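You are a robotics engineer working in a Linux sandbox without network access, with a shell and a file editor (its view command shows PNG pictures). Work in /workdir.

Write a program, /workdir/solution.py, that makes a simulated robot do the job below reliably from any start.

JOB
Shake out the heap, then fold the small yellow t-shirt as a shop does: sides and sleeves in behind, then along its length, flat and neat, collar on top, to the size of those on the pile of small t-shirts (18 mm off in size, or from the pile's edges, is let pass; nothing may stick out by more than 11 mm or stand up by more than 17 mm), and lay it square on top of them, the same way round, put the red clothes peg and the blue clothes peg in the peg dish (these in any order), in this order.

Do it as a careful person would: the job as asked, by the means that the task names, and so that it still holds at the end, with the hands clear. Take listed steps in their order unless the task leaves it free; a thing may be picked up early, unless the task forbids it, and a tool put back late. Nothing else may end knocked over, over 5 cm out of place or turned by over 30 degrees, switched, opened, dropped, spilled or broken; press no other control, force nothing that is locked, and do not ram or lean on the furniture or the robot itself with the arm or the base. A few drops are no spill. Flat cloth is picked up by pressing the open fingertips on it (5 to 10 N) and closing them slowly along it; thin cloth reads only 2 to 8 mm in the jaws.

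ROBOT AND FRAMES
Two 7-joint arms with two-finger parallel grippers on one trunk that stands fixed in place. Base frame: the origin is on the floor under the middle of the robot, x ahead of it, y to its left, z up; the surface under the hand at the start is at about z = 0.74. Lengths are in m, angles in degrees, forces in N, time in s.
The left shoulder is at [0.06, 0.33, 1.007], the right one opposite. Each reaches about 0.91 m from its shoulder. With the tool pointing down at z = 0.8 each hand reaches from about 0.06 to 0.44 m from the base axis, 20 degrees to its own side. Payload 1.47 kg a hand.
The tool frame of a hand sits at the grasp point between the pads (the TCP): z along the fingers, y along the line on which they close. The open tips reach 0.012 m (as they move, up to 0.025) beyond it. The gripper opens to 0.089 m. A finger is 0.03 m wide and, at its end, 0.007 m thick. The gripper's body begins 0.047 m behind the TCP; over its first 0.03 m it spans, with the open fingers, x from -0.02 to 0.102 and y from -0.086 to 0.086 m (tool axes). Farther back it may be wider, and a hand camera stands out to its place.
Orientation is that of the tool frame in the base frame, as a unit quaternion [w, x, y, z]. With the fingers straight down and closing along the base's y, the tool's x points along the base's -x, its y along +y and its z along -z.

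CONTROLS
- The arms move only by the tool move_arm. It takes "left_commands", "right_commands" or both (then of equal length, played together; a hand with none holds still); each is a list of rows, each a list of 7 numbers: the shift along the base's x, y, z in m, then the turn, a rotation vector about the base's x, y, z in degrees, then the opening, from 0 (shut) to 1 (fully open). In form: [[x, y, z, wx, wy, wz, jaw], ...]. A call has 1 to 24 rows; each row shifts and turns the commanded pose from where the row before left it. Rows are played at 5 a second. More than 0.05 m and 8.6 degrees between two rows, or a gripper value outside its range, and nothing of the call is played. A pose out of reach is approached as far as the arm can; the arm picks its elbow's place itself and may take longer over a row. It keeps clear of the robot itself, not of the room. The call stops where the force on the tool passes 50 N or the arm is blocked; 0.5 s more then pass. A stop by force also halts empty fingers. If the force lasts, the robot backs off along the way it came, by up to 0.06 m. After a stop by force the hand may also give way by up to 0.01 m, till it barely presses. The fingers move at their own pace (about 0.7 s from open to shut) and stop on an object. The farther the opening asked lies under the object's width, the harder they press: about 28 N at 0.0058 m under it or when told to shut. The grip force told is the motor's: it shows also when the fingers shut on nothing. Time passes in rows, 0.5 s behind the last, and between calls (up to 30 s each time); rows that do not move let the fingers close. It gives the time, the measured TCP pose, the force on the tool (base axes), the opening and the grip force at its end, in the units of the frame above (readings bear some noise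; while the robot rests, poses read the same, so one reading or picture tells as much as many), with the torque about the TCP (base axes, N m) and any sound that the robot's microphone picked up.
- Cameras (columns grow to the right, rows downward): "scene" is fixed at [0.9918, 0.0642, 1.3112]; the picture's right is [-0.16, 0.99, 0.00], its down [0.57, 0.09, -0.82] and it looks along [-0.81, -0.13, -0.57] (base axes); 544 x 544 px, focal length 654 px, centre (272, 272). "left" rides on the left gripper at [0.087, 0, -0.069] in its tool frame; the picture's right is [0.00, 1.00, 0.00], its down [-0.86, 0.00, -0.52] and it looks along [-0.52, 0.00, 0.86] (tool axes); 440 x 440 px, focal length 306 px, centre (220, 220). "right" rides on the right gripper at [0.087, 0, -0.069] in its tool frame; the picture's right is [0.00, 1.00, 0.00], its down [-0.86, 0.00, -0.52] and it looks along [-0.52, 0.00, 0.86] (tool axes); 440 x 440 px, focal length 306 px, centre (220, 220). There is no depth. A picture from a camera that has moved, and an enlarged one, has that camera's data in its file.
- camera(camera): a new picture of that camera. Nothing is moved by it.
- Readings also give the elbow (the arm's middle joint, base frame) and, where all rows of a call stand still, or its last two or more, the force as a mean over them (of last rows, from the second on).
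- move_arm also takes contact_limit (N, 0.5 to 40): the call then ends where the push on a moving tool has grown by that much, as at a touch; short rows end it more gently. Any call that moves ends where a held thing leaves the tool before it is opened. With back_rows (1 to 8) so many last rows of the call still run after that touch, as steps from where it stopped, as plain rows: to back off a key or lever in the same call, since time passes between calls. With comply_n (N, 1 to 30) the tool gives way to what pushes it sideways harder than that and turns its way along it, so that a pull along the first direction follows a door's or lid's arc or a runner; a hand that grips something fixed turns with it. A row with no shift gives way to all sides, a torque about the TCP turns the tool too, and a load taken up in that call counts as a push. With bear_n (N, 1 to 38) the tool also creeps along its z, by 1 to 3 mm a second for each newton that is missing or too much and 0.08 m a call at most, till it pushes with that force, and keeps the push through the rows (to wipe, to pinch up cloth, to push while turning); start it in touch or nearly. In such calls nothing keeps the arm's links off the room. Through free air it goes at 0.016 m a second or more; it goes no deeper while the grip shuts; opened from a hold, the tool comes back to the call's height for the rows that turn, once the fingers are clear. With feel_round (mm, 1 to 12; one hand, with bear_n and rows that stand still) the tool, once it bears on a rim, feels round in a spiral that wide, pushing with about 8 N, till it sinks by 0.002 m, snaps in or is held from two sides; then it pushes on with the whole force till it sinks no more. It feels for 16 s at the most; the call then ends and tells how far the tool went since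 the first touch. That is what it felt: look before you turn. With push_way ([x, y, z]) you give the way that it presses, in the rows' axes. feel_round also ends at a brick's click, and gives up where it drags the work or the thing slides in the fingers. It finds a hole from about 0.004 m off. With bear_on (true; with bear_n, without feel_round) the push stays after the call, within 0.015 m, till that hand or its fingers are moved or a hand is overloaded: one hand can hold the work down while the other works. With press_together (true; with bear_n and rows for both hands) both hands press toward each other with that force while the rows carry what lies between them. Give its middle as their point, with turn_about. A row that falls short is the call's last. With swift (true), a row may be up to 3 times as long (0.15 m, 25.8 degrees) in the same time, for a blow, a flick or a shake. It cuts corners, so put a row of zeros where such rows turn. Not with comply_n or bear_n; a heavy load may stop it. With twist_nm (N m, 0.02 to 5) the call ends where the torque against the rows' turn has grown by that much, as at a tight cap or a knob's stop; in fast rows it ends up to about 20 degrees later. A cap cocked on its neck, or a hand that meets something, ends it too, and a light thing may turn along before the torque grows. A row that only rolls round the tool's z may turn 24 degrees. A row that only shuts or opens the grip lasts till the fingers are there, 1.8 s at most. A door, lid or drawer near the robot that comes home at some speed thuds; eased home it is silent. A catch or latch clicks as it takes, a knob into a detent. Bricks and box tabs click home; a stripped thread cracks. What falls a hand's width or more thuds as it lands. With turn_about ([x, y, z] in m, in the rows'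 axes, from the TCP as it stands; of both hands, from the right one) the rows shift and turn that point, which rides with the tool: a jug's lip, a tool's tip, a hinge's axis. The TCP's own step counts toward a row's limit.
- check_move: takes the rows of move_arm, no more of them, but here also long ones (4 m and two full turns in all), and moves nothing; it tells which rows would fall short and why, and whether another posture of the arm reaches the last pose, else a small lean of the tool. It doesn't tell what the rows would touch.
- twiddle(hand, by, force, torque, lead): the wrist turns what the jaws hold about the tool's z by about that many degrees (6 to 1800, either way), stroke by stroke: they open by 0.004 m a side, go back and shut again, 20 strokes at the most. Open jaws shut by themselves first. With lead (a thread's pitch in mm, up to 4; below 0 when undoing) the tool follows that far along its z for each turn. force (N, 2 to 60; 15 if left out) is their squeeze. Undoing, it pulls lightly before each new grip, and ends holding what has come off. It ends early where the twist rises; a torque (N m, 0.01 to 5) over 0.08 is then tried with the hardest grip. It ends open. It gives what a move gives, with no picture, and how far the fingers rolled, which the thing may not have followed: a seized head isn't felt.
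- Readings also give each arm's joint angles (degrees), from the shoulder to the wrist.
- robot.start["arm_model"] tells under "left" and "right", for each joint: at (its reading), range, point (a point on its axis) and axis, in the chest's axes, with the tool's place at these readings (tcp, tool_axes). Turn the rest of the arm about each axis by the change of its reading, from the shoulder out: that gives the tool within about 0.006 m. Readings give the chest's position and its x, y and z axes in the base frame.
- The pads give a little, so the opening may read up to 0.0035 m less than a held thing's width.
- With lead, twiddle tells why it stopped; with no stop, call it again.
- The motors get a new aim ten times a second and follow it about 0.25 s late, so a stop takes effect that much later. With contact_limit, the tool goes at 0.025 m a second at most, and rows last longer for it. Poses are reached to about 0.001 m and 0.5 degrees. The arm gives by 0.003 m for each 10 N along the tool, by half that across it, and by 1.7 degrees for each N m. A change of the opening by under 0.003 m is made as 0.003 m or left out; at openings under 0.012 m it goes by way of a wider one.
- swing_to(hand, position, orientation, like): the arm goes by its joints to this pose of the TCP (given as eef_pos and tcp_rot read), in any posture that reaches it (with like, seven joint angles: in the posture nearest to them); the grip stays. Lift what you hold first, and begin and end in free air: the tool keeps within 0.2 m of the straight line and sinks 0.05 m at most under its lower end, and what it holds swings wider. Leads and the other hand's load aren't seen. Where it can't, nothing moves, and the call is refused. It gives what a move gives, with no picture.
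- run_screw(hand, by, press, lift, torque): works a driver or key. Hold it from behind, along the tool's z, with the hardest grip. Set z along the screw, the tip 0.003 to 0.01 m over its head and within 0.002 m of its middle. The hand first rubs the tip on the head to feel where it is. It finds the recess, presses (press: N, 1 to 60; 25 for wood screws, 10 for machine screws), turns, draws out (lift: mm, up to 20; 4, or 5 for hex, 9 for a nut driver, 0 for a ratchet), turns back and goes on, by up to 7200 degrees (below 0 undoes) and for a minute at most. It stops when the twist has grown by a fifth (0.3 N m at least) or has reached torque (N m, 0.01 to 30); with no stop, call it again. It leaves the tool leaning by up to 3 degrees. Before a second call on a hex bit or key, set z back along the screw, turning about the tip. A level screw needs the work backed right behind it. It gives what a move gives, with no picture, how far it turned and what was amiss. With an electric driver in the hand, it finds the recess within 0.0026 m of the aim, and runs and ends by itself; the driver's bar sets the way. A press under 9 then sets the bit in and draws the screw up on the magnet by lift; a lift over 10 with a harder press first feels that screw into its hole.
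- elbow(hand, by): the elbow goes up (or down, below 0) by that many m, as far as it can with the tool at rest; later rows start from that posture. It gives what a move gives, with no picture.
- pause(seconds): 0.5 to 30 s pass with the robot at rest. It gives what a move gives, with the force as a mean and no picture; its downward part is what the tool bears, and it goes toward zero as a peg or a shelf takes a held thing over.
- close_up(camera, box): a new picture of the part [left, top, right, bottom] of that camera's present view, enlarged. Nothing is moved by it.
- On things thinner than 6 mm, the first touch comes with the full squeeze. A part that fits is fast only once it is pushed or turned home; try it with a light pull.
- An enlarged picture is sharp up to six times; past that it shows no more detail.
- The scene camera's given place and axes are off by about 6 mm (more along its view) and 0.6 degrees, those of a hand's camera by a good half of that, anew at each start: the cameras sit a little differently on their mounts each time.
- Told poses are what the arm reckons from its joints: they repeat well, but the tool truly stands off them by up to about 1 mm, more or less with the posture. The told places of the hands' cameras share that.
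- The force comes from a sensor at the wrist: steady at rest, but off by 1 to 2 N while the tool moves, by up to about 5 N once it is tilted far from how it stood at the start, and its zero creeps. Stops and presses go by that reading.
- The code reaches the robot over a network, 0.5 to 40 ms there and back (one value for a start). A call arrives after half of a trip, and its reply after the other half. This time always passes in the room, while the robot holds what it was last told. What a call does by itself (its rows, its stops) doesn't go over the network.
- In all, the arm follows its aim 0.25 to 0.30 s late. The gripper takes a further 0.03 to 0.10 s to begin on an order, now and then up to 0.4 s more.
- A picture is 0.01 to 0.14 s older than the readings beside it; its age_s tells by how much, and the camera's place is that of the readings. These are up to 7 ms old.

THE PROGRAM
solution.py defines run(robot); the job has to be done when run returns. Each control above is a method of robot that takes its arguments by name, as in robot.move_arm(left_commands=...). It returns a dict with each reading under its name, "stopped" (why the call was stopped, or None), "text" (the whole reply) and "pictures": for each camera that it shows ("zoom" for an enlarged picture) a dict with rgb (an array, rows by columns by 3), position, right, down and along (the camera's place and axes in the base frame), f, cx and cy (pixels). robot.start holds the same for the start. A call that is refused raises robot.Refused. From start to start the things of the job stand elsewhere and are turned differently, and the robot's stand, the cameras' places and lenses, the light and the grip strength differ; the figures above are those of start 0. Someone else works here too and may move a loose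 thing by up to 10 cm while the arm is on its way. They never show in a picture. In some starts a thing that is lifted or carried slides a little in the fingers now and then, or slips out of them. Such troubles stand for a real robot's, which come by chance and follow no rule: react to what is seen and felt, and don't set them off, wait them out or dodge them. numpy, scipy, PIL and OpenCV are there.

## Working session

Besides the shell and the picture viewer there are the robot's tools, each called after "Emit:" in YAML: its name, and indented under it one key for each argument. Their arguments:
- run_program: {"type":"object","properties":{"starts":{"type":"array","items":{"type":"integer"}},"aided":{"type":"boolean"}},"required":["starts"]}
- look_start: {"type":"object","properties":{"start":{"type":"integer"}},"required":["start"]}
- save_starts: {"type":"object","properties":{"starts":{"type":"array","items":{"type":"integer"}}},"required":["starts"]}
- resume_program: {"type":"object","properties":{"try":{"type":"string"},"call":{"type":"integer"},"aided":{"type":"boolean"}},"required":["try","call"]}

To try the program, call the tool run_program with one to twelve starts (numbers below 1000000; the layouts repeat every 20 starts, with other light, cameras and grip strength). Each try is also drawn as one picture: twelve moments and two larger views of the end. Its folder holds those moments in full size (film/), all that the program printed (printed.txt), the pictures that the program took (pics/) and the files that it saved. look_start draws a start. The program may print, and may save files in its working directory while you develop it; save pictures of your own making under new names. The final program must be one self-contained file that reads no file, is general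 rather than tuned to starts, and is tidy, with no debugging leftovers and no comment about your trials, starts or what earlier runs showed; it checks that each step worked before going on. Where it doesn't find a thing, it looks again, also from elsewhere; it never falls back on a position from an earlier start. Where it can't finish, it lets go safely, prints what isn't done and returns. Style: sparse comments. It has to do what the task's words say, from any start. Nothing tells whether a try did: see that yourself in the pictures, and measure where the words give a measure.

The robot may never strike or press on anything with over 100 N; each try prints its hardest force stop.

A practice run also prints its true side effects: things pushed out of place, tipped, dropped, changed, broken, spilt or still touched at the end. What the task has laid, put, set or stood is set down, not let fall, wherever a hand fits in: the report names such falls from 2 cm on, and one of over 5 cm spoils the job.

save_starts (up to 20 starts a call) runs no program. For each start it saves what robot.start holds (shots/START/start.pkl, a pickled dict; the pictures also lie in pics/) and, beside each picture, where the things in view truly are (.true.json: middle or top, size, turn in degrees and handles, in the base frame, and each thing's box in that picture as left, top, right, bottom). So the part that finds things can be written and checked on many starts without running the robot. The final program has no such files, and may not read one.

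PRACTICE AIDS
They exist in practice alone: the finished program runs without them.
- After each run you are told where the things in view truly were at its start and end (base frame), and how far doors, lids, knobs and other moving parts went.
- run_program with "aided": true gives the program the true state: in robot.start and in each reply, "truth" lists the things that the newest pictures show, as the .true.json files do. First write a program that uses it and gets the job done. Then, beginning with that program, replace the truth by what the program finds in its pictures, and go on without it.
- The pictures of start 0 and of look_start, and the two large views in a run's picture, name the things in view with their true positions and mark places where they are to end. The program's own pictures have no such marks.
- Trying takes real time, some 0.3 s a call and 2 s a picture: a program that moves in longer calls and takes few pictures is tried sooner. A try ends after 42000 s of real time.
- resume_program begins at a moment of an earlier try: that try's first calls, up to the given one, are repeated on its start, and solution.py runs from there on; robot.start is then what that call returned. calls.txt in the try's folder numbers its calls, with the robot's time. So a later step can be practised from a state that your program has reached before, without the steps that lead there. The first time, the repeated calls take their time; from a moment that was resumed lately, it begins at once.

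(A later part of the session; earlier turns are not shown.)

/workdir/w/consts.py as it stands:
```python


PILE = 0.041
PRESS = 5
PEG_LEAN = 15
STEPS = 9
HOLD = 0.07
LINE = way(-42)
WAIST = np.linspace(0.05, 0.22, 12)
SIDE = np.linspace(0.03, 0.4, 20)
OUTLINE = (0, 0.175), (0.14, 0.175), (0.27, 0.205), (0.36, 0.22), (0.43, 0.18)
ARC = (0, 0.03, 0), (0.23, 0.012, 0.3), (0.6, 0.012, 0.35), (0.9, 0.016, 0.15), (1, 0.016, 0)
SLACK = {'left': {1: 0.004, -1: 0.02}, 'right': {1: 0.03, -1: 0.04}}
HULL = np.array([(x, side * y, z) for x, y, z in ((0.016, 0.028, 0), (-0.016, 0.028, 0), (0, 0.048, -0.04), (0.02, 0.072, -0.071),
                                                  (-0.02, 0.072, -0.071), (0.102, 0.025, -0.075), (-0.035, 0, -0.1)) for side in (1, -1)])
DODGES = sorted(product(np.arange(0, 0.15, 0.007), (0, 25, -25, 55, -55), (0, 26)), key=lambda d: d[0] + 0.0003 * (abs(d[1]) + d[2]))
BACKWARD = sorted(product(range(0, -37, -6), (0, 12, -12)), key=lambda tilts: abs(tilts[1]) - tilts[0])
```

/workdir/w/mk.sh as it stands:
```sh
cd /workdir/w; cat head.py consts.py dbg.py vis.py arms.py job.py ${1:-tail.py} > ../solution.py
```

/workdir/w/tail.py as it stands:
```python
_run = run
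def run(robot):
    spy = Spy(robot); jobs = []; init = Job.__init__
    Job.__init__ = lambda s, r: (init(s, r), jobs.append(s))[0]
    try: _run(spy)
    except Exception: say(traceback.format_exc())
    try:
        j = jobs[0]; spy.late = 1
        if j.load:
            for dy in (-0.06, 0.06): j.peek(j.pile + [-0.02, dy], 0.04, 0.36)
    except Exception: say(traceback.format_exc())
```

```bash
cd /workdir; for i in 0 5 16 2; do timeout 280 python3 w/mock3.py $i dls > /tmp/o$i.txt 2>&1 & [ $i = 5 ] && wait; done; wait; for i in 0 5 16 2; do echo == $i $(cat /tmp/o$i.txt); grep -B1 '^     >' /tmp/m$i/log.txt | grep -v '^--' | sed 's/F\[[^]]*\]//g' | cut -c1-230 | head -40; done
```

```text
== 0 Done.
#67 [85.6s/3] do_shirt.fold_side.home.park.travel.raise_elbow r:[ 0.422 -0.26   1.26 ]  w0.089 J[-36 -46  25 113  25  77 -11]
     > ELBOW
#69 [87.5s/3] do_shirt.fold_side.pinch.travel l:[ 0.408 -0.378  0.837]  w0.04 J[ 54  54  15  73 -70  24  73] r:[ 0.744 -0.409  0.836]  w0.04 J[-25  59  36  58 -32  72   1]
     > gap 0.167
#75 [96.6s/3] do_shirt.fold_side.home.park.travel.raise_elbow r:[ 0.422 -0.26   1.26 ]  w0.089 J[-36 -47  25 113  25  77 -12]
     > ELBOW
#77 [98.3s/3] do_shirt.fold_length.pinch_end.pinch.travel l:[ 0.39  -0.158  0.836]  w0.04 J[ 44  32  15  97 -10  53 158] r:[ 0.406 -0.297  0.836]  w0.04 J[-70 -40  77 149  50  54  53]
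     > gap 0.111
#78 [98.3s/3] do_shirt.fold_length.pinch_end.pinch.travel.raise_elbow r:[ 0.406 -0.297  0.836]  w0.04 J[-70 -40  77 149  50  54  53]
     > ELBOW
#79 [99.6s/3] do_shirt.fold_length.pinch_end.pinch l:[ 0.39  -0.158  0.766]  w0.04 J[ 45  39  13  98 -12  44 159] r:[ 0.406 -0.297  0.766]  w0.04 J[-86 -34  99 150  58  41  48]
     > gap 0.105
#80 [102.1s/3] do_shirt.fold_length.pinch_end.pinch l:[ 0.39  -0.158  0.779]  w0.004 J[ 44  37  13  98 -11  46 159] r:[ 0.406 -0.297  0.779]  w0.004 J[-82 -34  94 150  56  43  50]
     > gap 0.107
#81 [106.0s/3] do_shirt.fold_length.lay_over.carry l:[ 0.707 -0.119  0.785]  w0.004 J[ 30  62   8  63 -12  29 137] r:[ 0.729 -0.265  0.788]  w0.004 J[-146  -64  128   67   49   70   68]
     > gap 0.164
#82 [107.5s/3] do_shirt.fold_length.lay_over.fake_release.release l:[ 0.738 -0.116  0.857]  w0.0267 J[ 29  63  10  49 -11  42 133] r:[ 0.759 -0.262  0.859]  w0.0267 J[-155  -66  128   45   46   83   75]
     > gap 0.164
#84 [109.4s/4] do_shirt.fold_length.home.park.travel.raise_elbow r:[ 0.422 -0.26   1.26 ]  w0.089 J[-32 -45  23 114  23  76  -9]
     > ELBOW
#90 [114.3s/4] do_shirt.stack.turn_round.slide.slide.travel l:[ 0.592 -0.146  0.834]  w0.089 J[ 32  55  18  60 -16  61 169] r:[ 0.66  -0.262  0.834]  w0.089 J[-24  40  39  92 -28  58  84]
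     > gap 0.140
#91 [115.6s/4] do_shirt.stack.turn_round.slide.slide l:[ 0.593 -0.147  0.766]  w0.089 J[ 34  64  16  53 -17  62 168] r:[ 0.66  -0.262  0.766]  w0.089 J[-22  47  35  93 -33  51  86]
     > gap 0.136
#92 [120.5s/4] do_shirt.stack.turn_round.slide.slide l:[ 0.609 -0.145  0.761]  w0.089 J[ 27  67  30  53 -31  60  85] r:[ 0.499 -0.217  0.761]  w0.089 J[-11  20  25 132 -17  31 174]
     > gap 0.127
#93 [121.4s/4] do_shirt.stack.turn_round.slide.slide l:[ 0.609 -0.145  0.826]  w0.089 J[ 26  62  31  52 -30  66  84] r:[ 0.499 -0.217  0.826]  w0.089 J[-15  11  30 131  -8  40 168]
     > gap 0.127
#97 [127.3s/4] do_shirt.stack.turn_round.slide.slide.travel l:[ 0.546 -0.117  0.834]  w0.089 J[ 24  49  29  72 -24  65 153] r:[ 0.564 -0.248  0.834]  w0.089 J[ -8  18  18 118  -8  45  97]
     > gap 0.132
#98 [128.6s/4] do_shirt.stack.turn_round.slide.slide l:[ 0.546 -0.117  0.766]  w0.089 J[ 25  55  27  74 -26  58 154] r:[ 0.564 -0.248  0.766]  w0.089 J[ -6  27  16 119 -12  36 100]
     > gap 0.132
#99 [131.5s/4] do_shirt.stack.turn_round.slide.slide l:[ 0.594 -0.118  0.761]  w0.089 J[ 24  66  33  56 -33  66 107] r:[ 0.516 -0.225  0.761]  w0.089 J[  4  21   8 129  -6  31 143]
     > gap 0.132
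#100 [132.4s/4] do_shirt.stack.turn_round.slide.slide l:[ 0.594 -0.118  0.826]  w0.089 J[ 24  61  34  54 -31  73 106] r:[ 0.516 -0.225  0.826]  w0.089 J[  3  12  10 128  -3  40 141]
     > gap 0.132
#104 [137.9s/4] do_shirt.stack.turn_round.slide.slide.travel l:[ 0.545 -0.106  0.834]  w0.089 J[ 20  49  33  75 -27  64 154] r:[ 0.564 -0.237  0.834]  w0.089 J[  6  18   5 117  -2  45  94]
     > gap 0.132
#105 [139.2s/4] do_shirt.stack.turn_round.slide.slide l:[ 0.546 -0.106  0.766]  w0.089 J[ 21  54  31  76 -30  57 155] r:[ 0.564 -0.237  0.766]  w0.089 J[  6  26   4 119  -3  35  95]
     > gap 0.132
== 5 Done.
#60 [75.2s/3] do_shirt.fold_side.pinch.travel l:[ 0.425 -0.086  0.838]  w0.04 J[ 39  17  15 127 -91  31 121] r:[ 0.755 -0.033  0.838]  w0.04 J[ 38  59 -24  57  12  52  31]
     > gap 0.137
#61 [76.5s/3] do_shirt.fold_side.pinch l:[ 0.425 -0.086  0.768]  w0.04 J[  41   28   14  124 -104   34  134] r:[ 0.755 -0.033  0.768]  w0.04 J[ 38  65 -23  57  13  45  32]
     > gap 0.155
#62 [79.0s/3] do_shirt.fold_side.pinch l:[ 0.425 -0.086  0.781]  w0.004 J[  41   26   14  124 -102   33  132] r:[ 0.755 -0.033  0.782]  w0.004 J[ 38  64 -23  58  13  47  32]
     > gap 0.152
#64 [82.8s/3] do_shirt.fold_side.lay_over.fake_release.release l:[ 0.425 -0.209  0.845]  w0.0267 J[ 46  33  20 104 -80  42 111] r:[ 0.754 -0.229  0.85 ]  w0.0267 J[ 27  43 -23  84  15  39  12]
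     > gap 0.162
#67 [86.2s/3] do_shirt.fold_side.pinch.travel l:[ 0.43  -0.37   0.837]  w0.04 J[ 54  54  10  75 -60  14  60] r:[ 0.76  -0.438  0.837]  w0.04 J[ 11  61 -42  56  39  70 -24]
     > gap 0.123
#68 [87.5s/3] do_shirt.fold_side.pinch l:[ 0.43  -0.37   0.768]  w0.04 J[ 57  62   4  70 -64   9  68] r:[ 0.76  -0.438  0.767]  w0.04 J[ 11  67 -40  58  41  64 -25]
     > gap 0.158
#69 [90.0s/3] do_shirt.fold_side.pinch l:[ 0.43  -0.37   0.781]  w0.004 J[ 57  61   5  71 -63  10  66] r:[ 0.76  -0.438  0.78 ]  w0.004 J[ 11  66 -40  58  41  65 -25]
     > gap 0.152
#70 [92.1s/3] do_shirt.fold_side.lay_over.carry l:[ 0.431 -0.264  0.773]  w0.004 J[  61   49  -11   87 -112   -4  120] r:[ 0.761 -0.256  0.78 ]  w0.004 J[ 27  65 -40  60  40  64 -10]
     > gap 0.160
#71 [93.6s/3] do_shirt.fold_side.lay_over.fake_release.release l:[ 0.431 -0.233  0.845]  w0.0267 J[  73   40  -30   94 -107  -14  120] r:[ 0.76  -0.225  0.851]  w0.0267 J[ 29  61 -42  55  37  72  -6]
     > gap 0.155
#72 [95.3s/3] do_shirt.fold_side.home.park.travel l:[0.593 0.192 1.035]  w0.089 J[  28   55  -60   32 -132  -95  175] r:[ 0.461 -0.28   1.26 ]  w0.089 J[ 66 -42 -29 109 -39  81  35]
     > left short row 5 0.068; 
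#73 [96.4s/3] do_shirt.fold_side.home.park.travel l:[0.593 0.192 1.035]  w0.089 J[  28   55  -60   32 -133  -95  175]
     > left short row 0 0.014; left short row 1 0.058; left short row 2 0.068; 
#74 [96.4s/3] do_shirt.fold_side.home.park.travel.raise_elbow r:[ 0.461 -0.28   1.26 ]  w0.089 J[ 66 -42 -29 109 -39  81  35]
     > ELBOW
#77 [101.1s/4] do_shirt.fold_length.pinch_end.pinch.travel l:[ 0.438 -0.152  0.836]  w0.04 J[ 54  35  -2  90   2  55 141] r:[ 0.438 -0.292  0.836]  w0.04 J[ 58  -7 -52 146  -9  39 102]
     > gap 0.140
#78 [102.4s/4] do_shirt.fold_length.pinch_end.pinch l:[ 0.438 -0.152  0.766]  w0.04 J[ 54  42  -2  92   2  47 141] r:[ 0.438 -0.292  0.766]  w0.04 J[ 56  11 -48 147  19  26  82]
     > gap 0.138
#79 [104.9s/4] do_shirt.fold_length.pinch_end.pinch l:[ 0.438 -0.152  0.779]  w0.004 J[ 54  40  -2  92   2  48 141] r:[ 0.438 -0.292  0.779]  w0.004 J[ 59   8 -51 147  13  28  86]
     > gap 0.140
#80 [109.0s/4] do_shirt.fold_length.lay_over.carry l:[ 0.692 -0.145  0.785]  w0.004 J[ 39  62  -4  62   6  29 124] r:[ 0.701 -0.292  0.788]  w0.004 J[ 31  53 -40  80  36  60  74]
     > gap 0.163
#81 [110.5s/4] do_shirt.fold_length.lay_over.fake_release.release l:[ 0.723 -0.145  0.857]  w0.0267 J[ 37  65  -4  45   6  43 123] r:[ 0.732 -0.292  0.859]  w0.0267 J[ 26  54 -41  64  34  73  78]
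     > gap 0.163
#83 [112.2s/4] do_shirt.fold_length.home.park.travel.raise_elbow r:[ 0.461 -0.28   1.26 ]  w0.089 J[ 70 -43 -30 108 -42  83  37]
     > ELBOW
#86 [113.5s/4] do_shirt.packet.find.peek.travel.raise_elbow r:[ 0.548 -0.222  1.048]  w0.089 J[ 77 -30 -54 129 -49  47  48]
     > ELBOW
#89 [115.0s/4] do_shirt.stack.find_pile.find.peek.travel.raise_elbow r:[ 0.548 -0.649  1.073]  w0.089 J[ 68 -57 -76 104 -53  62  -3]
     > ELBOW
== 16 Done.
#60 [75.0s/3] do_shirt.fold_side.pinch.travel l:[ 0.427 -0.076  0.838]  w0.04 J[ 42  17  12 127 -89  32 122] r:[ 0.756 -0.009  0.838]  w0.04 J[ 19  58  13  57 -18  49  17]
     > gap 0.154
#61 [76.3s/3] do_shirt.fold_side.pinch l:[ 0.427 -0.076  0.768]  w0.04 J[  44   27   11  124 -101   34  135] r:[ 0.756 -0.009  0.768]  w0.04 J[ 19  64  12  57 -19  42  18]
     > gap 0.170
#62 [78.8s/3] do_shirt.fold_side.pinch l:[ 0.427 -0.076  0.781]  w0.004 J[ 43  25  11 125 -99  33 133] r:[ 0.756 -0.008  0.782]  w0.004 J[ 19  63  12  58 -18  43  18]
     > gap 0.167
#67 [86.2s/3] do_shirt.fold_side.pinch.travel l:[ 0.447 -0.36   0.837]  w0.04 J[ 55  53   7  75 -58  15  62] r:[ 0.78  -0.411  0.837]  w0.04 J[-12  58  12  52 -10  64  -6]
     > gap 0.155
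#71 [93.6s/3] do_shirt.fold_side.lay_over.fake_release.release l:[ 0.439 -0.225  0.845]  w0.0267 J[ 87  46 -49  97 -90 -22 115] r:[ 0.768 -0.194  0.851]  w0.0267 J[  5  56  12  54 -12  65  12]
     > gap 0.161
#72 [95.3s/3] do_shirt.fold_side.home.park.travel l:[0.592 0.202 1.036]  w0.089 J[  27   55  -57   33 -135  -95  175] r:[ 0.472 -0.27   1.26 ]  w0.089 J[ -5 -31  10 110   2  68   5]
     > left short row 5 0.063; 
#73 [96.4s/3] do_shirt.fold_side.home.park.travel l:[0.591 0.202 1.036]  w0.089 J[  27   55  -57   33 -135  -95  175]
     > left short row 0 0.013; left short row 1 0.053; left short row 2 0.063; 
#76 [101.1s/4] do_shirt.fold_length.pinch_end.pinch.travel l:[ 0.443 -0.141  0.836]  w0.04 J[ 53  34  -3  92   2  54 143] r:[ 0.45  -0.281  0.836]  w0.04 J[-28  -2  36 143   2  39  92]
     > gap 0.140
#77 [102.4s/4] do_shirt.fold_length.pinch_end.pinch l:[ 0.443 -0.141  0.766]  w0.04 J[ 53  41  -2  93   2  46 143] r:[ 0.45  -0.281  0.766]  w0.04 J[-27  11  33 145 -13  26 104]
     > gap 0.140
#78 [104.9s/4] do_shirt.fold_length.pinch_end.pinch l:[ 0.443 -0.141  0.779]  w0.004 J[ 53  39  -2  93   2  48 143] r:[ 0.45  -0.281  0.779]  w0.004 J[-28   8  34 145 -10  29 101]
     > gap 0.140
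#79 [109.0s/4] do_shirt.fold_length.lay_over.carry l:[ 0.705 -0.12   0.785]  w0.004 J[ 38  61  -4  64   6  28 125] r:[ 0.723 -0.266  0.788]  w0.004 J[-12  54  28  71 -26  61 105]
     > gap 0.163
#80 [110.5s/4] do_shirt.fold_length.lay_over.fake_release.release l:[ 0.736 -0.118  0.857]  w0.0267 J[ 35  63  -4  49   6  42 124] r:[ 0.753 -0.265  0.859]  w0.0267 J[ -8  58  28  51 -24  75 102]
     > gap 0.163
#87 [116.9s/4] do_shirt.stack.turn_round.slide.slide.travel l:[ 0.59  -0.142  0.834]  w0.089 J[ 41  56   2  54  -2  66 161] r:[ 0.653 -0.26   0.834]  w0.089 J[ 0 33  8 95 -6 53 72]
     > gap 0.136
#88 [118.2s/4] do_shirt.stack.turn_round.slide.slide l:[ 0.59  -0.142  0.766]  w0.089 J[ 41  61   2  57  -2  59 161] r:[ 0.653 -0.26   0.766]  w0.089 J[ 0 39  8 96 -7 45 73]
     > gap 0.136
#89 [123.1s/4] do_shirt.stack.turn_round.slide.slide l:[ 0.62  -0.142  0.761]  w0.089 J[ 31  63  16  58 -18  52  82] r:[ 0.513 -0.217  0.761]  w0.089 J[ 22  20  -7 129   5  31 156]
     > gap 0.127
#90 [124.0s/4] do_shirt.stack.turn_round.slide.slide l:[ 0.62  -0.141  0.826]  w0.089 J[ 31  58  17  57 -17  58  81] r:[ 0.513 -0.218  0.826]  w0.089 J[ 22  12  -9 128   3  40 158]
     > gap 0.127
#94 [129.7s/4] do_shirt.stack.turn_round.slide.slide.travel l:[ 0.537 -0.122  0.834]  w0.089 J[ 34  46  15  74 -12  62 168] r:[ 0.599 -0.239  0.834]  w0.089 J[ 26  25 -18 109  10  48  65]
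     > gap 0.120
#95 [131.0s/4] do_shirt.stack.turn_round.slide.slide l:[ 0.537 -0.123  0.766]  w0.089 J[ 34  51  14  75 -13  55 168] r:[ 0.599 -0.239  0.766]  w0.089 J[ 25  32 -16 110  13  40  63]
     > gap 0.117
#96 [134.3s/4] do_shirt.stack.turn_round.slide.slide l:[ 0.621 -0.122  0.761]  w0.089 J[ 25  65  27  57 -28  58  84] r:[ 0.513 -0.197  0.761]  w0.089 J[ 50  25 -33 127  25  34 145]
     > gap 0.127
#97 [135.2s/4] do_shirt.stack.turn_round.slide.slide l:[ 0.621 -0.122  0.826]  w0.089 J[ 25  60  28  56 -27  64  84] r:[ 0.513 -0.197  0.826]  w0.089 J[ 55  16 -39 127  15  42 151]
     > gap 0.127
== 2 Done.
#12 [12.5s/0] survey.survey.find_pile.find.peek.travel.raise_elbow r:[ 0.364 -0.626  1.073]  w0.089 J[ -6 -36 -40 134  -1  52 -45]
     > ELBOW
#68 [85.4s/3] do_shirt.fold_side.home.park.travel.raise_elbow r:[ 0.422 -0.27   1.26 ]  w0.089 J[-43 -48  26 113  30  79 -17]
     > ELBOW
#76 [96.4s/3] do_shirt.fold_side.home.park.travel.raise_elbow r:[ 0.422 -0.27   1.26 ]  w0.089 J[-41 -48  25 113  29  79 -16]
     > ELBOW
#78 [98.1s/3] do_shirt.fold_length.pinch_end.pinch.travel l:[ 0.4   -0.169  0.836]  w0.04 J[ 43  34  16  93 -11  54 152] r:[ 0.398 -0.309  0.836]  w0.04 J[-73 -49  77 149  57  62  51]
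     > gap 0.111
#79 [98.1s/3] do_shirt.fold_length.pinch_end.pinch.travel.raise_elbow r:[ 0.398 -0.309  0.836]  w0.04 J[-73 -49  77 149  57  62  51]
     > ELBOW
#80 [99.4s/3] do_shirt.fold_length.pinch_end.pinch l:[ 0.4   -0.169  0.766]  w0.04 J[ 44  41  14  94 -13  46 154] r:[ 0.398 -0.309  0.766]  w0.04 J[-84 -46  95 150  68  51  46]
     > gap 0.104
#81 [101.9s/3] do_shirt.fold_length.pinch_end.pinch l:[ 0.4   -0.169  0.779]  w0.004 J[ 44  40  14  94 -12  48 153] r:[ 0.398 -0.309  0.78 ]  w0.004 J[-81 -46  91 150  65  52  48]
     > gap 0.106
#82 [106.0s/3] do_shirt.fold_length.lay_over.carry l:[ 0.675 -0.162  0.785]  w0.004 J[ 33  62  10  63 -14  29 136] r:[ 0.685 -0.309  0.788]  w0.004 J[-139  -60  122   84   53   66   64]
     > gap 0.164
#83 [107.5s/3] do_shirt.fold_length.lay_over.fake_release.release l:[ 0.706 -0.162  0.857]  w0.0267 J[ 32  63  12  48 -13  42 132] r:[ 0.716 -0.309  0.859]  w0.0267 J[-144  -59  121   70   49   76   69]
     > gap 0.164
#85 [109.2s/3] do_shirt.fold_length.home.park.travel.raise_elbow r:[ 0.422 -0.27   1.26 ]  w0.089 J[-36 -46  23 114  25  77 -13]
     > ELBOW
#88 [110.5s/3] do_shirt.packet.find.peek.travel.raise_elbow r:[ 0.53  -0.239  1.048]  w0.089 J[-41 -32  49 135  31  39 -10]
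     > ELBOW
#92 [114.1s/4] do_shirt.stack.turn_round.slide.slide.travel l:[ 0.556 -0.179  0.834]  w0.089 J[ 35  54  19  61 -17  61 172] r:[ 0.62  -0.297  0.834]  w0.089 J[-32  33  41 104 -27  53  82]
     > gap 0.140
#93 [115.4s/4] do_shirt.stack.turn_round.slide.slide l:[ 0.557 -0.18   0.766]  w0.089 J[ 37  63  17  55 -18  61 171] r:[ 0.62  -0.297  0.766]  w0.089 J[-29  40  36 105 -32  46  86]
     > gap 0.136
#94 [120.3s/4] do_shirt.stack.turn_round.slide.slide l:[ 0.592 -0.175  0.761]  w0.089 J[ 28  67  30  56 -33  55  90] r:[ 0.485 -0.251  0.761]  w0.089 J[-17  17  27 136 -16  29 169]
     > gap 0.129
#95 [121.2s/4] do_shirt.stack.turn_round.slide.slide l:[ 0.592 -0.175  0.826]  w0.089 J[ 28  61  32  55 -31  62  89] r:[ 0.485 -0.251  0.826]  w0.089 J[-21   7  32 136  -6  39 161]
     > gap 0.129
#99 [126.9s/4] do_shirt.stack.turn_round.slide.slide.travel l:[ 0.509 -0.157  0.834]  w0.089 J[ 33  48  22  71 -19  64 175] r:[ 0.571 -0.273  0.834]  w0.089 J[ -6  19  13 117  -6  45  72]
     > gap 0.125
#100 [128.2s/4] do_shirt.stack.turn_round.slide.slide l:[ 0.509 -0.157  0.766]  w0.089 J[ 35  53  19  73 -18  56 175] r:[ 0.571 -0.273  0.766]  w0.089 J[ -4  27  11 118  -8  36  74]
     > gap 0.127
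#101 [133.1s/4] do_shirt.stack.turn_round.slide.slide l:[ 0.593 -0.152  0.761]  w0.089 J[ 26  66  31  57 -33  59  89] r:[ 0.485 -0.227  0.761]  w0.089 J[ 16  16  -2 136   1  28 159]
     > gap 0.128
#102 [134.0s/4] do_shirt.stack.turn_round.slide.slide l:[ 0.593 -0.152  0.826]  w0.089 J[ 26  60  33  56 -31  65  88] r:[ 0.485 -0.227  0.826]  w0.089 J[ 16   7  -3 135   1  39 160]
     > gap 0.128
#107 [139.7s/4] do_shirt.stack.push_pile.travel.raise_elbow r:[ 0.446 -0.785  0.86 ]  w0.089 J[-12  41 -48  92  33  63  30]
     > ELBOW
```

```bash
cd /workdir; sh w/mk.sh "fake.py tail.py"
```

```text
(no output)
```

Emit:
run_program:
  starts: [300,302,303,305,306,307,309,312,313,314,316,317]
  aided: true

```text
start 300: the program ran to its end; ended at 442 s after 266 calls; force stops 0; side effects: boat tee on the floor; picture: runs/021_start300/film.png
truly, at the start (base frame, m): small yellow t-shirt middle [0.487, -0.196, 0.776], its own corners (two of the hem, then the upper outer ends) [[0.404, -0.187, 0.742], [0.495, -0.17, 0.742], [0.505, -0.298, 0.741], [0.43, -0.123, 0.741]], the middle of its top edge [0.583, -0.26, 0.742], 17% lying open; red clothes peg middle [0.326, 0.133, 0.745], turned -81.0 degrees; peg dish top [0.506, 0.143, 0.744], turned -83.0 degrees; blue clothes peg middle [0.399, 0.149, 0.745], turned -88.0 degrees; peg dish middle [0.506, 0.143, 0.754], turned -83.0 degrees; small linen hamper middle [0.757, 0.176, 0.785], turned -62.0 degrees
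truly, at the end (base frame, m): red clothes peg middle [0.326, 0.133, 0.745], turned -81.0 degrees; peg dish top [0.506, 0.143, 0.744], turned -83.0 degrees; blue clothes peg middle [0.399, 0.149, 0.745], turned -88.0 degrees; small folded green t-shirt middle [0.535, -0.531, 0.771], turned -87.0 degrees; small folded blue t-shirt middle [0.536, -0.528, 0.75], turned -88.0 degrees; red patch lead middle [0.606, -0.75, 0.743]
Not done: it found no way there; nothing moved; it found no way there; nothing moved

start 302: the program ran to its end; ended at 300 s after 181 calls; force stops 0; side effects: boat tee on the floor; picture: runs/021_start302/film.png
truly, at the start (base frame, m): small yellow t-shirt middle [0.437, -0.296, 0.776], its own corners (two of the hem, then the upper outer ends) [[0.354, -0.287, 0.742], [0.445, -0.27, 0.742], [0.455, -0.398, 0.741], [0.38, -0.223, 0.741]], the middle of its top edge [0.533, -0.36, 0.742], 17% lying open; red clothes peg middle [0.264, 0.023, 0.745], turned -83.0 degrees; peg dish top [0.474, 0.031, 0.744], turned -93.0 degrees; blue clothes peg middle [0.327, 0.051, 0.745], turned -86.0 degrees; peg dish middle [0.474, 0.031, 0.754], turned -93.0 degrees; small linen hamper middle [0.7, 0.077, 0.785], turned -84.0 degrees
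truly, at the end (base frame, m): peg dish top [0.474, 0.031, 0.744], turned -93.0 degrees; small folded green t-shirt middle [0.42, -0.64, 0.771], turned -101.0 degrees; small folded blue t-shirt middle [0.416, -0.645, 0.75], turned -100.0 degrees; red patch lead middle [0.556, -0.85, 0.743]
Not done: it found no way there; nothing moved; it found no way there; nothing moved

start 303: the program ran to its end; ended at 296 s after 171 calls; force stops 0; side effects: boat tee on the floor; picture: runs/021_start303/film.png
truly, at the start (base frame, m): small yellow t-shirt middle [0.593, -0.314, 0.776], its own corners (two of the hem, then the upper outer ends) [[0.676, -0.323, 0.742], [0.584, -0.34, 0.742], [0.575, -0.213, 0.741], [0.65, -0.388, 0.741]], the middle of its top edge [0.497, -0.251, 0.742], 17% lying open; red clothes peg middle [0.408, 0.014, 0.745], turned -105.0 degrees; peg dish top [0.625, 0.014, 0.744], turned -65.0 degrees; blue clothes peg middle [0.489, 0.016, 0.745], turned -105.0 degrees; peg dish middle [0.625, 0.014, 0.754], turned -65.0 degrees
truly, at the end (base frame, m): small yellow t-shirt middle [0.116, -1.134, 0.017], its own corners (two of the hem, then the upper outer ends) [[0.149, -1.208, 0.009], [0.191, -1.062, 0.021], [0.273, -1.065, 0.001], [0.096, -1.265, 0.005]], the middle of its top edge [0.18, -1.185, 0.002], 28% lying open; red clothes peg middle [0.408, 0.014, 0.745], turned -105.0 degrees; peg dish top [0.625, 0.014, 0.744], turned -65.0 degrees; blue clothes peg middle [0.489, 0.016, 0.745], turned -105.0 degrees; small folded green t-shirt middle [0.612, -0.651, 0.771], turned -85.0 degrees; small folded blue t-shirt middle [0.601, -0.637, 0.75], turned -87.0 degrees; red patch lead middle [0.706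, -0.85, 0.743]
Not done: it found no way there; nothing moved; it found no way there; nothing moved

start 305: the program ran to its end; ended at 315 s after 184 calls; force stops 0; side effects: boat tee on the floor; picture: runs/021_start305/film.png
truly, at the start (base frame, m): small yellow t-shirt middle [0.643, -0.314, 0.776], its own corners (two of the hem, then the upper outer ends) [[0.726, -0.323, 0.742], [0.634, -0.34, 0.742], [0.625, -0.213, 0.741], [0.7, -0.388, 0.741]], the middle of its top edge [0.547, -0.251, 0.742], 17% lying open; red clothes peg middle [0.467, 0.004, 0.745], turned -74.0 degrees; peg dish top [0.692, 0.014, 0.744], turned 162.0 degrees; blue clothes peg middle [0.521, 0.035, 0.745], turned -94.0 degrees
truly, at the end (base frame, m): small yellow t-shirt middle [0.095, -1.041, 0.021], its own corners (two of the hem, then the upper outer ends) [[0.206, -0.875, 0.003], [0.101, -0.982, 0.022], [-0.062, -1.195, 0.002], [0.101, -0.98, 0.001]], the middle of its top edge [0.009, -1.039, 0.002], 28% lying open; red clothes peg middle [0.467, 0.004, 0.745], turned -74.0 degrees; peg dish top [0.695, 0.02, 0.744], turned 165.0 degrees; blue clothes peg middle [0.521, 0.035, 0.745], turned -94.0 degrees; small folded green t-shirt middle [0.603, -0.648, 0.771], turned -87.0 degrees; small folded blue t-shirt middle [0.597, -0.648, 0.75], turned -92.0 degrees; catalogue drawer l middle [0.646, 0.637, 1.011], slid to 0.0 (shut 0.0, open 0.264); catalogue drawer k middle [0.469, 0.637, 1.011], slid to 0.0 (shut 0.0, open 0.264)
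truly, parts that move: catalogue drawer l slides from 0 (shut) to 264 (open) mm: 0 at the start, 0 to 0 on the way, 0 at the end; catalogue drawer k slides from 0 (shut) to 264 (open) mm: 0 at the start, 0 to 0 on the way, 0 at the end; catalogue drawer p slides from 0 (shut) to 264 (open) mm: 0 at the start, 0 to 0 on the way, 0 at the end; catalogue drawer o slides from 0 (shut) to 264 (open) mm: 0 at the start, 0 to 0 on the way, 0 at the end
Not done: it found no way there; nothing moved; it found no way there; nothing moved

start 306: the program ran to its end; ended at 355 s after 212 calls; force stops 0; side effects: boat tee on the floor; picture: runs/021_start306/film.png
truly, at the start (base frame, m): small yellow t-shirt middle [0.643, -0.314, 0.776], its own corners (two of the hem, then the upper outer ends) [[0.726, -0.323, 0.742], [0.634, -0.34, 0.742], [0.625, -0.213, 0.741], [0.7, -0.388, 0.741]], the middle of its top edge [0.547, -0.251, 0.742], 17% lying open; red clothes peg middle [0.481, 0.015, 0.745], turned -107.0 degrees; peg dish top [0.636, 0.06, 0.744], turned -107.0 degrees; blue clothes peg middle [0.537, 0.058, 0.745], turned -78.0 degrees; peg dish middle [0.636, 0.06, 0.754], turned -107.0 degrees
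truly, at the end (base frame, m): small yellow t-shirt middle [0.197, -1.064, 0.019], its own corners (two of the hem, then the upper outer ends) [[0.213, -1.136, 0.013], [0.237, -1.121, 0.041], [0.31, -0.939, 0.001], [0.219, -1.144, 0.026]], the middle of its top edge [0.303, -1.071, 0.008], 26% lying open; red clothes peg middle [0.481, 0.015, 0.745], turned -107.0 degrees; peg dish top [0.636, 0.06, 0.744], turned -107.0 degrees; blue clothes peg middle [0.537, 0.058, 0.745], turned -78.0 degrees; small folded green t-shirt middle [0.668, -0.688, 0.771], turned -82.0 degrees; small folded blue t-shirt middle [0.661, -0.669, 0.75], turned -83.0 degrees; red patch lead middle [0.756, -0.85, 0.743]; white patch lead middle [0.756, -0.91, 0.743]; red patch plug middle [0.869, -0.833, 0.747], turned -90.0 degrees
Not done: it found no way there; nothing moved; it found no way there; nothing moved

start 307: the program ran to its end; ended at 292 s after 173 calls; force stops 0; side effects: boat tee on the floor; picture: runs/021_start307/film.png
truly, at the start (base frame, m): small yellow t-shirt middle [0.487, -0.296, 0.776], its own corners (two of the hem, then the upper outer ends) [[0.404, -0.287, 0.742], [0.495, -0.27, 0.742], [0.505, -0.398, 0.741], [0.43, -0.223, 0.741]], the middle of its top edge [0.583, -0.36, 0.742], 17% lying open; red clothes peg middle [0.327, 0.02, 0.745], turned -88.0 degrees; peg dish top [0.526, 0.069, 0.744], turned -171.0 degrees; blue clothes peg middle [0.382, 0.03, 0.745], turned -77.0 degrees; peg dish middle [0.526, 0.069, 0.754], turned -171.0 degrees; small linen hamper middle [0.726, 0.117, 0.785], turned -103.0 degrees
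truly, at the end (base frame, m): small yellow t-shirt middle [0.169, -1.147, 0.027], its own corners (two of the hem, then the upper outer ends) [[0.289, -1.06, 0.003], [0.173, -1.16, 0.006], [0.11, -1.059, 0.011], [0.194, -1.25, 0.004]], the middle of its top edge [0.089, -1.075, 0.001], 18% lying open; red clothes peg middle [0.327, 0.02, 0.745], turned -88.0 degrees; peg dish top [0.526, 0.069, 0.744], turned -171.0 degrees; blue clothes peg middle [0.382, 0.03, 0.745], turned -77.0 degrees; small folded green t-shirt middle [0.511, -0.656, 0.771], turned -100.0 degrees; small folded blue t-shirt middle [0.506, -0.664, 0.75], turned -101.0 degrees; catalogue drawer l middle [0.496, 0.637, 1.011], slid to 0.0 (shut 0.0, open 0.264); red patch lead middle [0.606, -0.85, 0.743]
truly, parts that move: catalogue drawer l slides from 0 (shut) to 264 (open) mm: 0 at the start, 0 to 0 on the way, 0 at the end; catalogue drawer p slides from 0 (shut) to 264 (open) mm: 0 at the start, 0 to 0 on the way, 0 at the end
Not done: it found no way there; nothing moved; it found no way there; nothing moved

start 309: the program ran to its end; ended at 347 s after 210 calls; force stops 0; side effects: boat tee on the floor; picture: runs/021_start309/film.png
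truly, at the start (base frame, m): small yellow t-shirt middle [0.637, -0.296, 0.776], its own corners (two of the hem, then the upper outer ends) [[0.554, -0.287, 0.742], [0.645, -0.27, 0.742], [0.655, -0.398, 0.741], [0.58, -0.223, 0.741]], the middle of its top edge [0.733, -0.36, 0.742], 17% lying open; red clothes peg middle [0.481, 0.034, 0.745], turned -93.0 degrees; peg dish top [0.643, 0.001, 0.744], turned -5.0 degrees; blue clothes peg middle [0.536, 0.026, 0.745], turned -95.0 degrees; peg dish middle [0.643, 0.001, 0.754], turned -5.0 degrees
truly, at the end (base frame, m): small yellow t-shirt middle [0.29, -1.011, 0.027], its own corners (two of the hem, then the upper outer ends) [[0.411, -0.954, 0.002], [0.227, -0.989, 0.021], [0.311, -1.064, 0.034], [0.223, -1.002, 0.011]], the middle of its top edge [0.329, -0.975, 0.018], 19% lying open; red clothes peg middle [0.481, 0.034, 0.745], turned -93.0 degrees; peg dish top [0.643, 0.001, 0.744], turned -5.0 degrees; blue clothes peg middle [0.536, 0.026, 0.745], turned -95.0 degrees; small folded green t-shirt middle [0.64, -0.656, 0.771], turned -77.0 degrees; small folded blue t-shirt middle [0.636, -0.639, 0.75], turned -78.0 degrees; red patch lead middle [0.756, -0.85, 0.743]
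Not done: the pile is not back in its place; it found no way there; nothing moved; it found no way there; nothing moved

start 312: the program ran to its end; ended at 387 s after 233 calls; force stops 1, the hardest at 50 N; side effects: boat tee on the floor; picture: runs/021_start312/film.png
truly, at the start (base frame, m): small yellow t-shirt middle [0.637, -0.246, 0.776], its own corners (two of the hem, then the upper outer ends) [[0.554, -0.237, 0.742], [0.645, -0.22, 0.742], [0.655, -0.348, 0.741], [0.58, -0.173, 0.741]], the middle of its top edge [0.733, -0.31, 0.742], 17% lying open; red clothes peg middle [0.48, 0.102, 0.745], turned -91.0 degrees; peg dish top [0.632, 0.053, 0.744], turned -71.0 degrees; blue clothes peg middle [0.53, 0.105, 0.745], turned -90.0 degrees; peg dish middle [0.632, 0.053, 0.754], turned -71.0 degrees
truly, at the end (base frame, m): small yellow t-shirt middle [0.275, -0.931, 0.022], its own corners (two of the hem, then the upper outer ends) [[0.12, -0.893, 0.002], [0.248, -0.95, 0.001], [0.18, -1.038, 0.008], [0.442, -0.754, 0.009]], the middle of its top edge [0.322, -0.917, 0.001], 31% lying open; red clothes peg middle [0.48, 0.102, 0.745], turned -91.0 degrees; peg dish top [0.632, 0.053, 0.744], turned -71.0 degrees; blue clothes peg middle [0.53, 0.105, 0.745], turned -90.0 degrees; small folded green t-shirt middle [0.694, -0.62, 0.771], turned -68.0 degrees; small folded blue t-shirt middle [0.69, -0.603, 0.75], turned -74.0 degrees; red patch lead middle [0.756, -0.8, 0.743]; red patch plug middle [0.869, -0.783, 0.747], turned -90.0 degrees; white patch lead middle [0.756, -0.86, 0.743]
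truly, parts that move: catalogue drawer l slides from 0 (shut) to 264 (open) mm: 0 at the start, 0 to 0 on the way, 0 at the end; catalogue drawer k slides from 0 (shut) to 264 (open) mm: 0 at the start, 0 to 0 on the way, 0 at the end
Not done: it found no way there; nothing moved; it found no way there; nothing moved

start 313: the program ran to its end; ended at 321 s after 191 calls; force stops 0; side effects: boat tee on the floor; picture: runs/021_start313/film.png
truly, at the start (base frame, m): small yellow t-shirt middle [0.443, -0.314, 0.776], its own corners (two of the hem, then the upper outer ends) [[0.526, -0.323, 0.742], [0.435, -0.34, 0.742], [0.425, -0.213, 0.741], [0.5, -0.388, 0.741]], the middle of its top edge [0.347, -0.25, 0.742], 17% lying open; red clothes peg middle [0.258, 0.057, 0.745], turned -111.0 degrees; peg dish top [0.445, 0.044, 0.744], turned -105.0 degrees; blue clothes peg middle [0.352, 0.038, 0.745], turned -92.0 degrees; peg dish middle [0.445, 0.044, 0.754], turned -105.0 degrees; small linen hamper middle [0.696, 0.065, 0.785], turned -77.0 degrees; small folded green t-shirt middle [0.406, -0.664, 0.771], turned -85.0 degrees
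truly, at the end (base frame, m): red clothes peg middle [0.258, 0.057, 0.745], turned -111.0 degrees; peg dish top [0.445, 0.044, 0.744], turned -105.0 degrees; blue clothes peg middle [0.352, 0.038, 0.745], turned -92.0 degrees; small folded green t-shirt middle [0.41, -0.663, 0.771], turned -87.0 degrees; small folded blue t-shirt middle [0.407, -0.658, 0.75], turned -88.0 degrees; red patch lead middle [0.556, -0.849, 0.743]
Not done: it found no way there; nothing moved; it found no way there; nothing moved

start 314: the program ran to its end; ended at 368 s after 241 calls; force stops 1, the hardest at 50 N; side effects: boat tee on the floor; small pile was pushed out of place; picture: runs/021_start314/film.png
truly, at the start (base frame, m): small yellow t-shirt middle [0.493, -0.214, 0.776], its own corners (two of the hem, then the upper outer ends) [[0.576, -0.223, 0.742], [0.484, -0.24, 0.742], [0.475, -0.113, 0.741], [0.55, -0.288, 0.741]], the middle of its top edge [0.397, -0.151, 0.742], 17% lying open; red clothes peg middle [0.326, 0.117, 0.745], turned -76.0 degrees; peg dish top [0.461, 0.207, 0.744], turned 91.0 degrees; blue clothes peg middle [0.373, 0.154, 0.745], turned -88.0 degrees; peg dish middle [0.461, 0.207, 0.754], turned 91.0 degrees
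truly, at the end (base frame, m): small yellow t-shirt middle [0.184, -1.008, 0.02], its own corners (two of the hem, then the upper outer ends) [[0.275, -0.862, 0.002], [0.17, -0.912, 0.043], [0.029, -1.112, 0.002], [0.191, -0.94, 0.004]], the middle of its top edge [0.103, -0.972, 0.002], 26% lying open; red clothes peg middle [0.326, 0.117, 0.745], turned -76.0 degrees; peg dish top [0.461, 0.207, 0.744], turned 91.0 degrees; blue clothes peg middle [0.373, 0.154, 0.745], turned -88.0 degrees; small folded green t-shirt middle [0.407, -0.489, 0.771], turned -77.0 degrees
Not done: the pile is not back in its place; it found no way there; nothing moved; it found no way there; nothing moved

start 316: the program ran to its end; ended at 353 s after 206 calls; force stops 0; side effects: boat tee on the floor; picture: runs/021_start316/film.png
truly, at the start (base frame, m): small yellow t-shirt middle [0.637, -0.296, 0.776], its own corners (two of the hem, then the upper outer ends) [[0.554, -0.287, 0.742], [0.645, -0.27, 0.742], [0.655, -0.398, 0.741], [0.58, -0.223, 0.741]], the middle of its top edge [0.733, -0.36, 0.742], 17% lying open; red clothes peg middle [0.485, 0.01, 0.745], turned -85.0 degrees; peg dish top [0.631, 0.036, 0.744], turned -64.0 degrees; blue clothes peg middle [0.522, 0.041, 0.745], turned -90.0 degrees; peg dish middle [0.631, 0.036, 0.754], turned -64.0 degrees
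truly, at the end (base frame, m): small yellow t-shirt middle [0.193, -1.061, 0.023], its own corners (two of the hem, then the upper outer ends) [[0.336, -0.99, 0.002], [0.21, -1.078, 0.012], [0.187, -1.0, 0.015], [0.127, -1.155, 0.001]], the middle of its top edge [0.134, -0.954, 0.009], 22% lying open; red clothes peg middle [0.485, 0.01, 0.745], turned -85.0 degrees; peg dish top [0.631, 0.036, 0.744], turned -64.0 degrees; blue clothes peg middle [0.522, 0.041, 0.745], turned -90.0 degrees; small folded green t-shirt middle [0.68, -0.66, 0.771], turned -110.0 degrees; small folded blue t-shirt middle [0.674, -0.655, 0.75], turned -113.0 degrees; red patch lead middle [0.756, -0.85, 0.743]; catalogue drawer k middle [0.469, 0.637, 1.011], slid to 0.0 (shut 0.0, open 0.264)
truly, parts that move: catalogue drawer k slides from 0 (shut) to 264 (open) mm: 0 at the start, 0 to 0 on the way, 0 at the end; catalogue drawer o slides from 0 (shut) to 264 (open) mm: 0 at the start, 0 to 0 on the way, 0 at the end
Not done: it found no way there; nothing moved; it found no way there; nothing moved

start 317: the program ran to its end; ended at 328 s after 207 calls; force stops 0; side effects: boat tee on the floor; small pile was pushed out of place; picture: runs/021_start317/film.png
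truly, at the start (base frame, m): small yellow t-shirt middle [0.437, -0.196, 0.776], its own corners (two of the hem, then the upper outer ends) [[0.354, -0.187, 0.742], [0.445, -0.17, 0.742], [0.455, -0.297, 0.741], [0.38, -0.122, 0.741]], the middle of its top edge [0.533, -0.26, 0.742], 17% lying open; red clothes peg middle [0.285, 0.111, 0.745], turned -90.0 degrees; peg dish top [0.486, 0.14, 0.744], turned -115.0 degrees; blue clothes peg middle [0.32, 0.121, 0.745], turned -93.0 degrees; peg dish middle [0.486, 0.14, 0.754], turned -115.0 degrees; small linen hamper middle [0.701, 0.15, 0.785], turned -71.0 degrees
truly, at the end (base frame, m): red clothes peg middle [0.285, 0.111, 0.745], turned -90.0 degrees; peg dish top [0.486, 0.14, 0.744], turned -115.0 degrees; blue clothes peg middle [0.32, 0.121, 0.745], turned -93.0 degrees; small folded green t-shirt middle [0.41, -0.484, 0.771], turned -83.0 degrees; small folded blue t-shirt middle [0.422, -0.502, 0.75], turned -86.0 degrees
Not done: the pile is not back in its place; it found no way there; nothing moved; it found no way there; nothing moved
```

```bash
cd /workdir; for n in 300 302 303 305 306 307 309 312 313 314 316 317; do echo "== $n"; grep -B1 '^     >' runs/021_start$n/log.txt | grep -v '^--' | grep -v -E '^     > (moved|ran|played|done|elbow)' | sed 's/F\[[^]]*\]//g; s/do_shirt\.//' | cut -c1-200 > /tmp/ev$n.txt; grep '^     >' /tmp/ev$n.txt | cut -c1-60 | sed 's/[0-9.]\+/N/g' | sort | uniq -c | sort -rn | head -8; done
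```

```text
== 300
     10      > left hand out of reach, approached as far as the arm 
      5      > right hand out of reach, approached as far as the arm
== 302
     13      > right hand out of reach, approached as far as the arm
     13      > left hand out of reach, approached as far as the arm 
== 303
     10      > left hand out of reach, approached as far as the arm 
      4      > right hand out of reach, approached as far as the arm
== 305
     10      > left hand out of reach, approached as far as the arm 
      4      > right hand out of reach, approached as far as the arm
== 306
     11      > right hand out of reach, approached as far as the arm
     10      > left hand out of reach, approached as far as the arm 
== 307
     12      > left hand out of reach, approached as far as the arm 
      7      > right hand out of reach, approached as far as the arm
== 309
     10      > left hand out of reach, approached as far as the arm 
      6      > right hand out of reach, approached as far as the arm
      1      > the left forearm leant on something, up to N N
== 312
     10      > left hand out of reach, approached as far as the arm 
      9      > right hand out of reach, approached as far as the arm
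      5      > stopped in row N (right hand): the force on the tool 
      1      > stopped in row N (right hand): the force on the tool
== 313
     10      > right hand out of reach, approached as far as the arm
     10      > left hand out of reach, approached as far as the arm 
== 314
     45      > right hand out of reach, approached as far as the arm
     10      > left hand out of reach, approached as far as the arm 
      1      > stopped in row N (right hand): the held thing left t
      1      > stopped in row N (right hand): the force on the tool
== 316
     12      > left hand out of reach, approached as far as the arm 
      5      > stopped in row N (right hand): the force on the tool 
      2      > right hand out of reach, approached as far as the arm
== 317
     37      > right hand out of reach, approached as far as the arm
     10      > left hand out of reach, approached as far as the arm 
```

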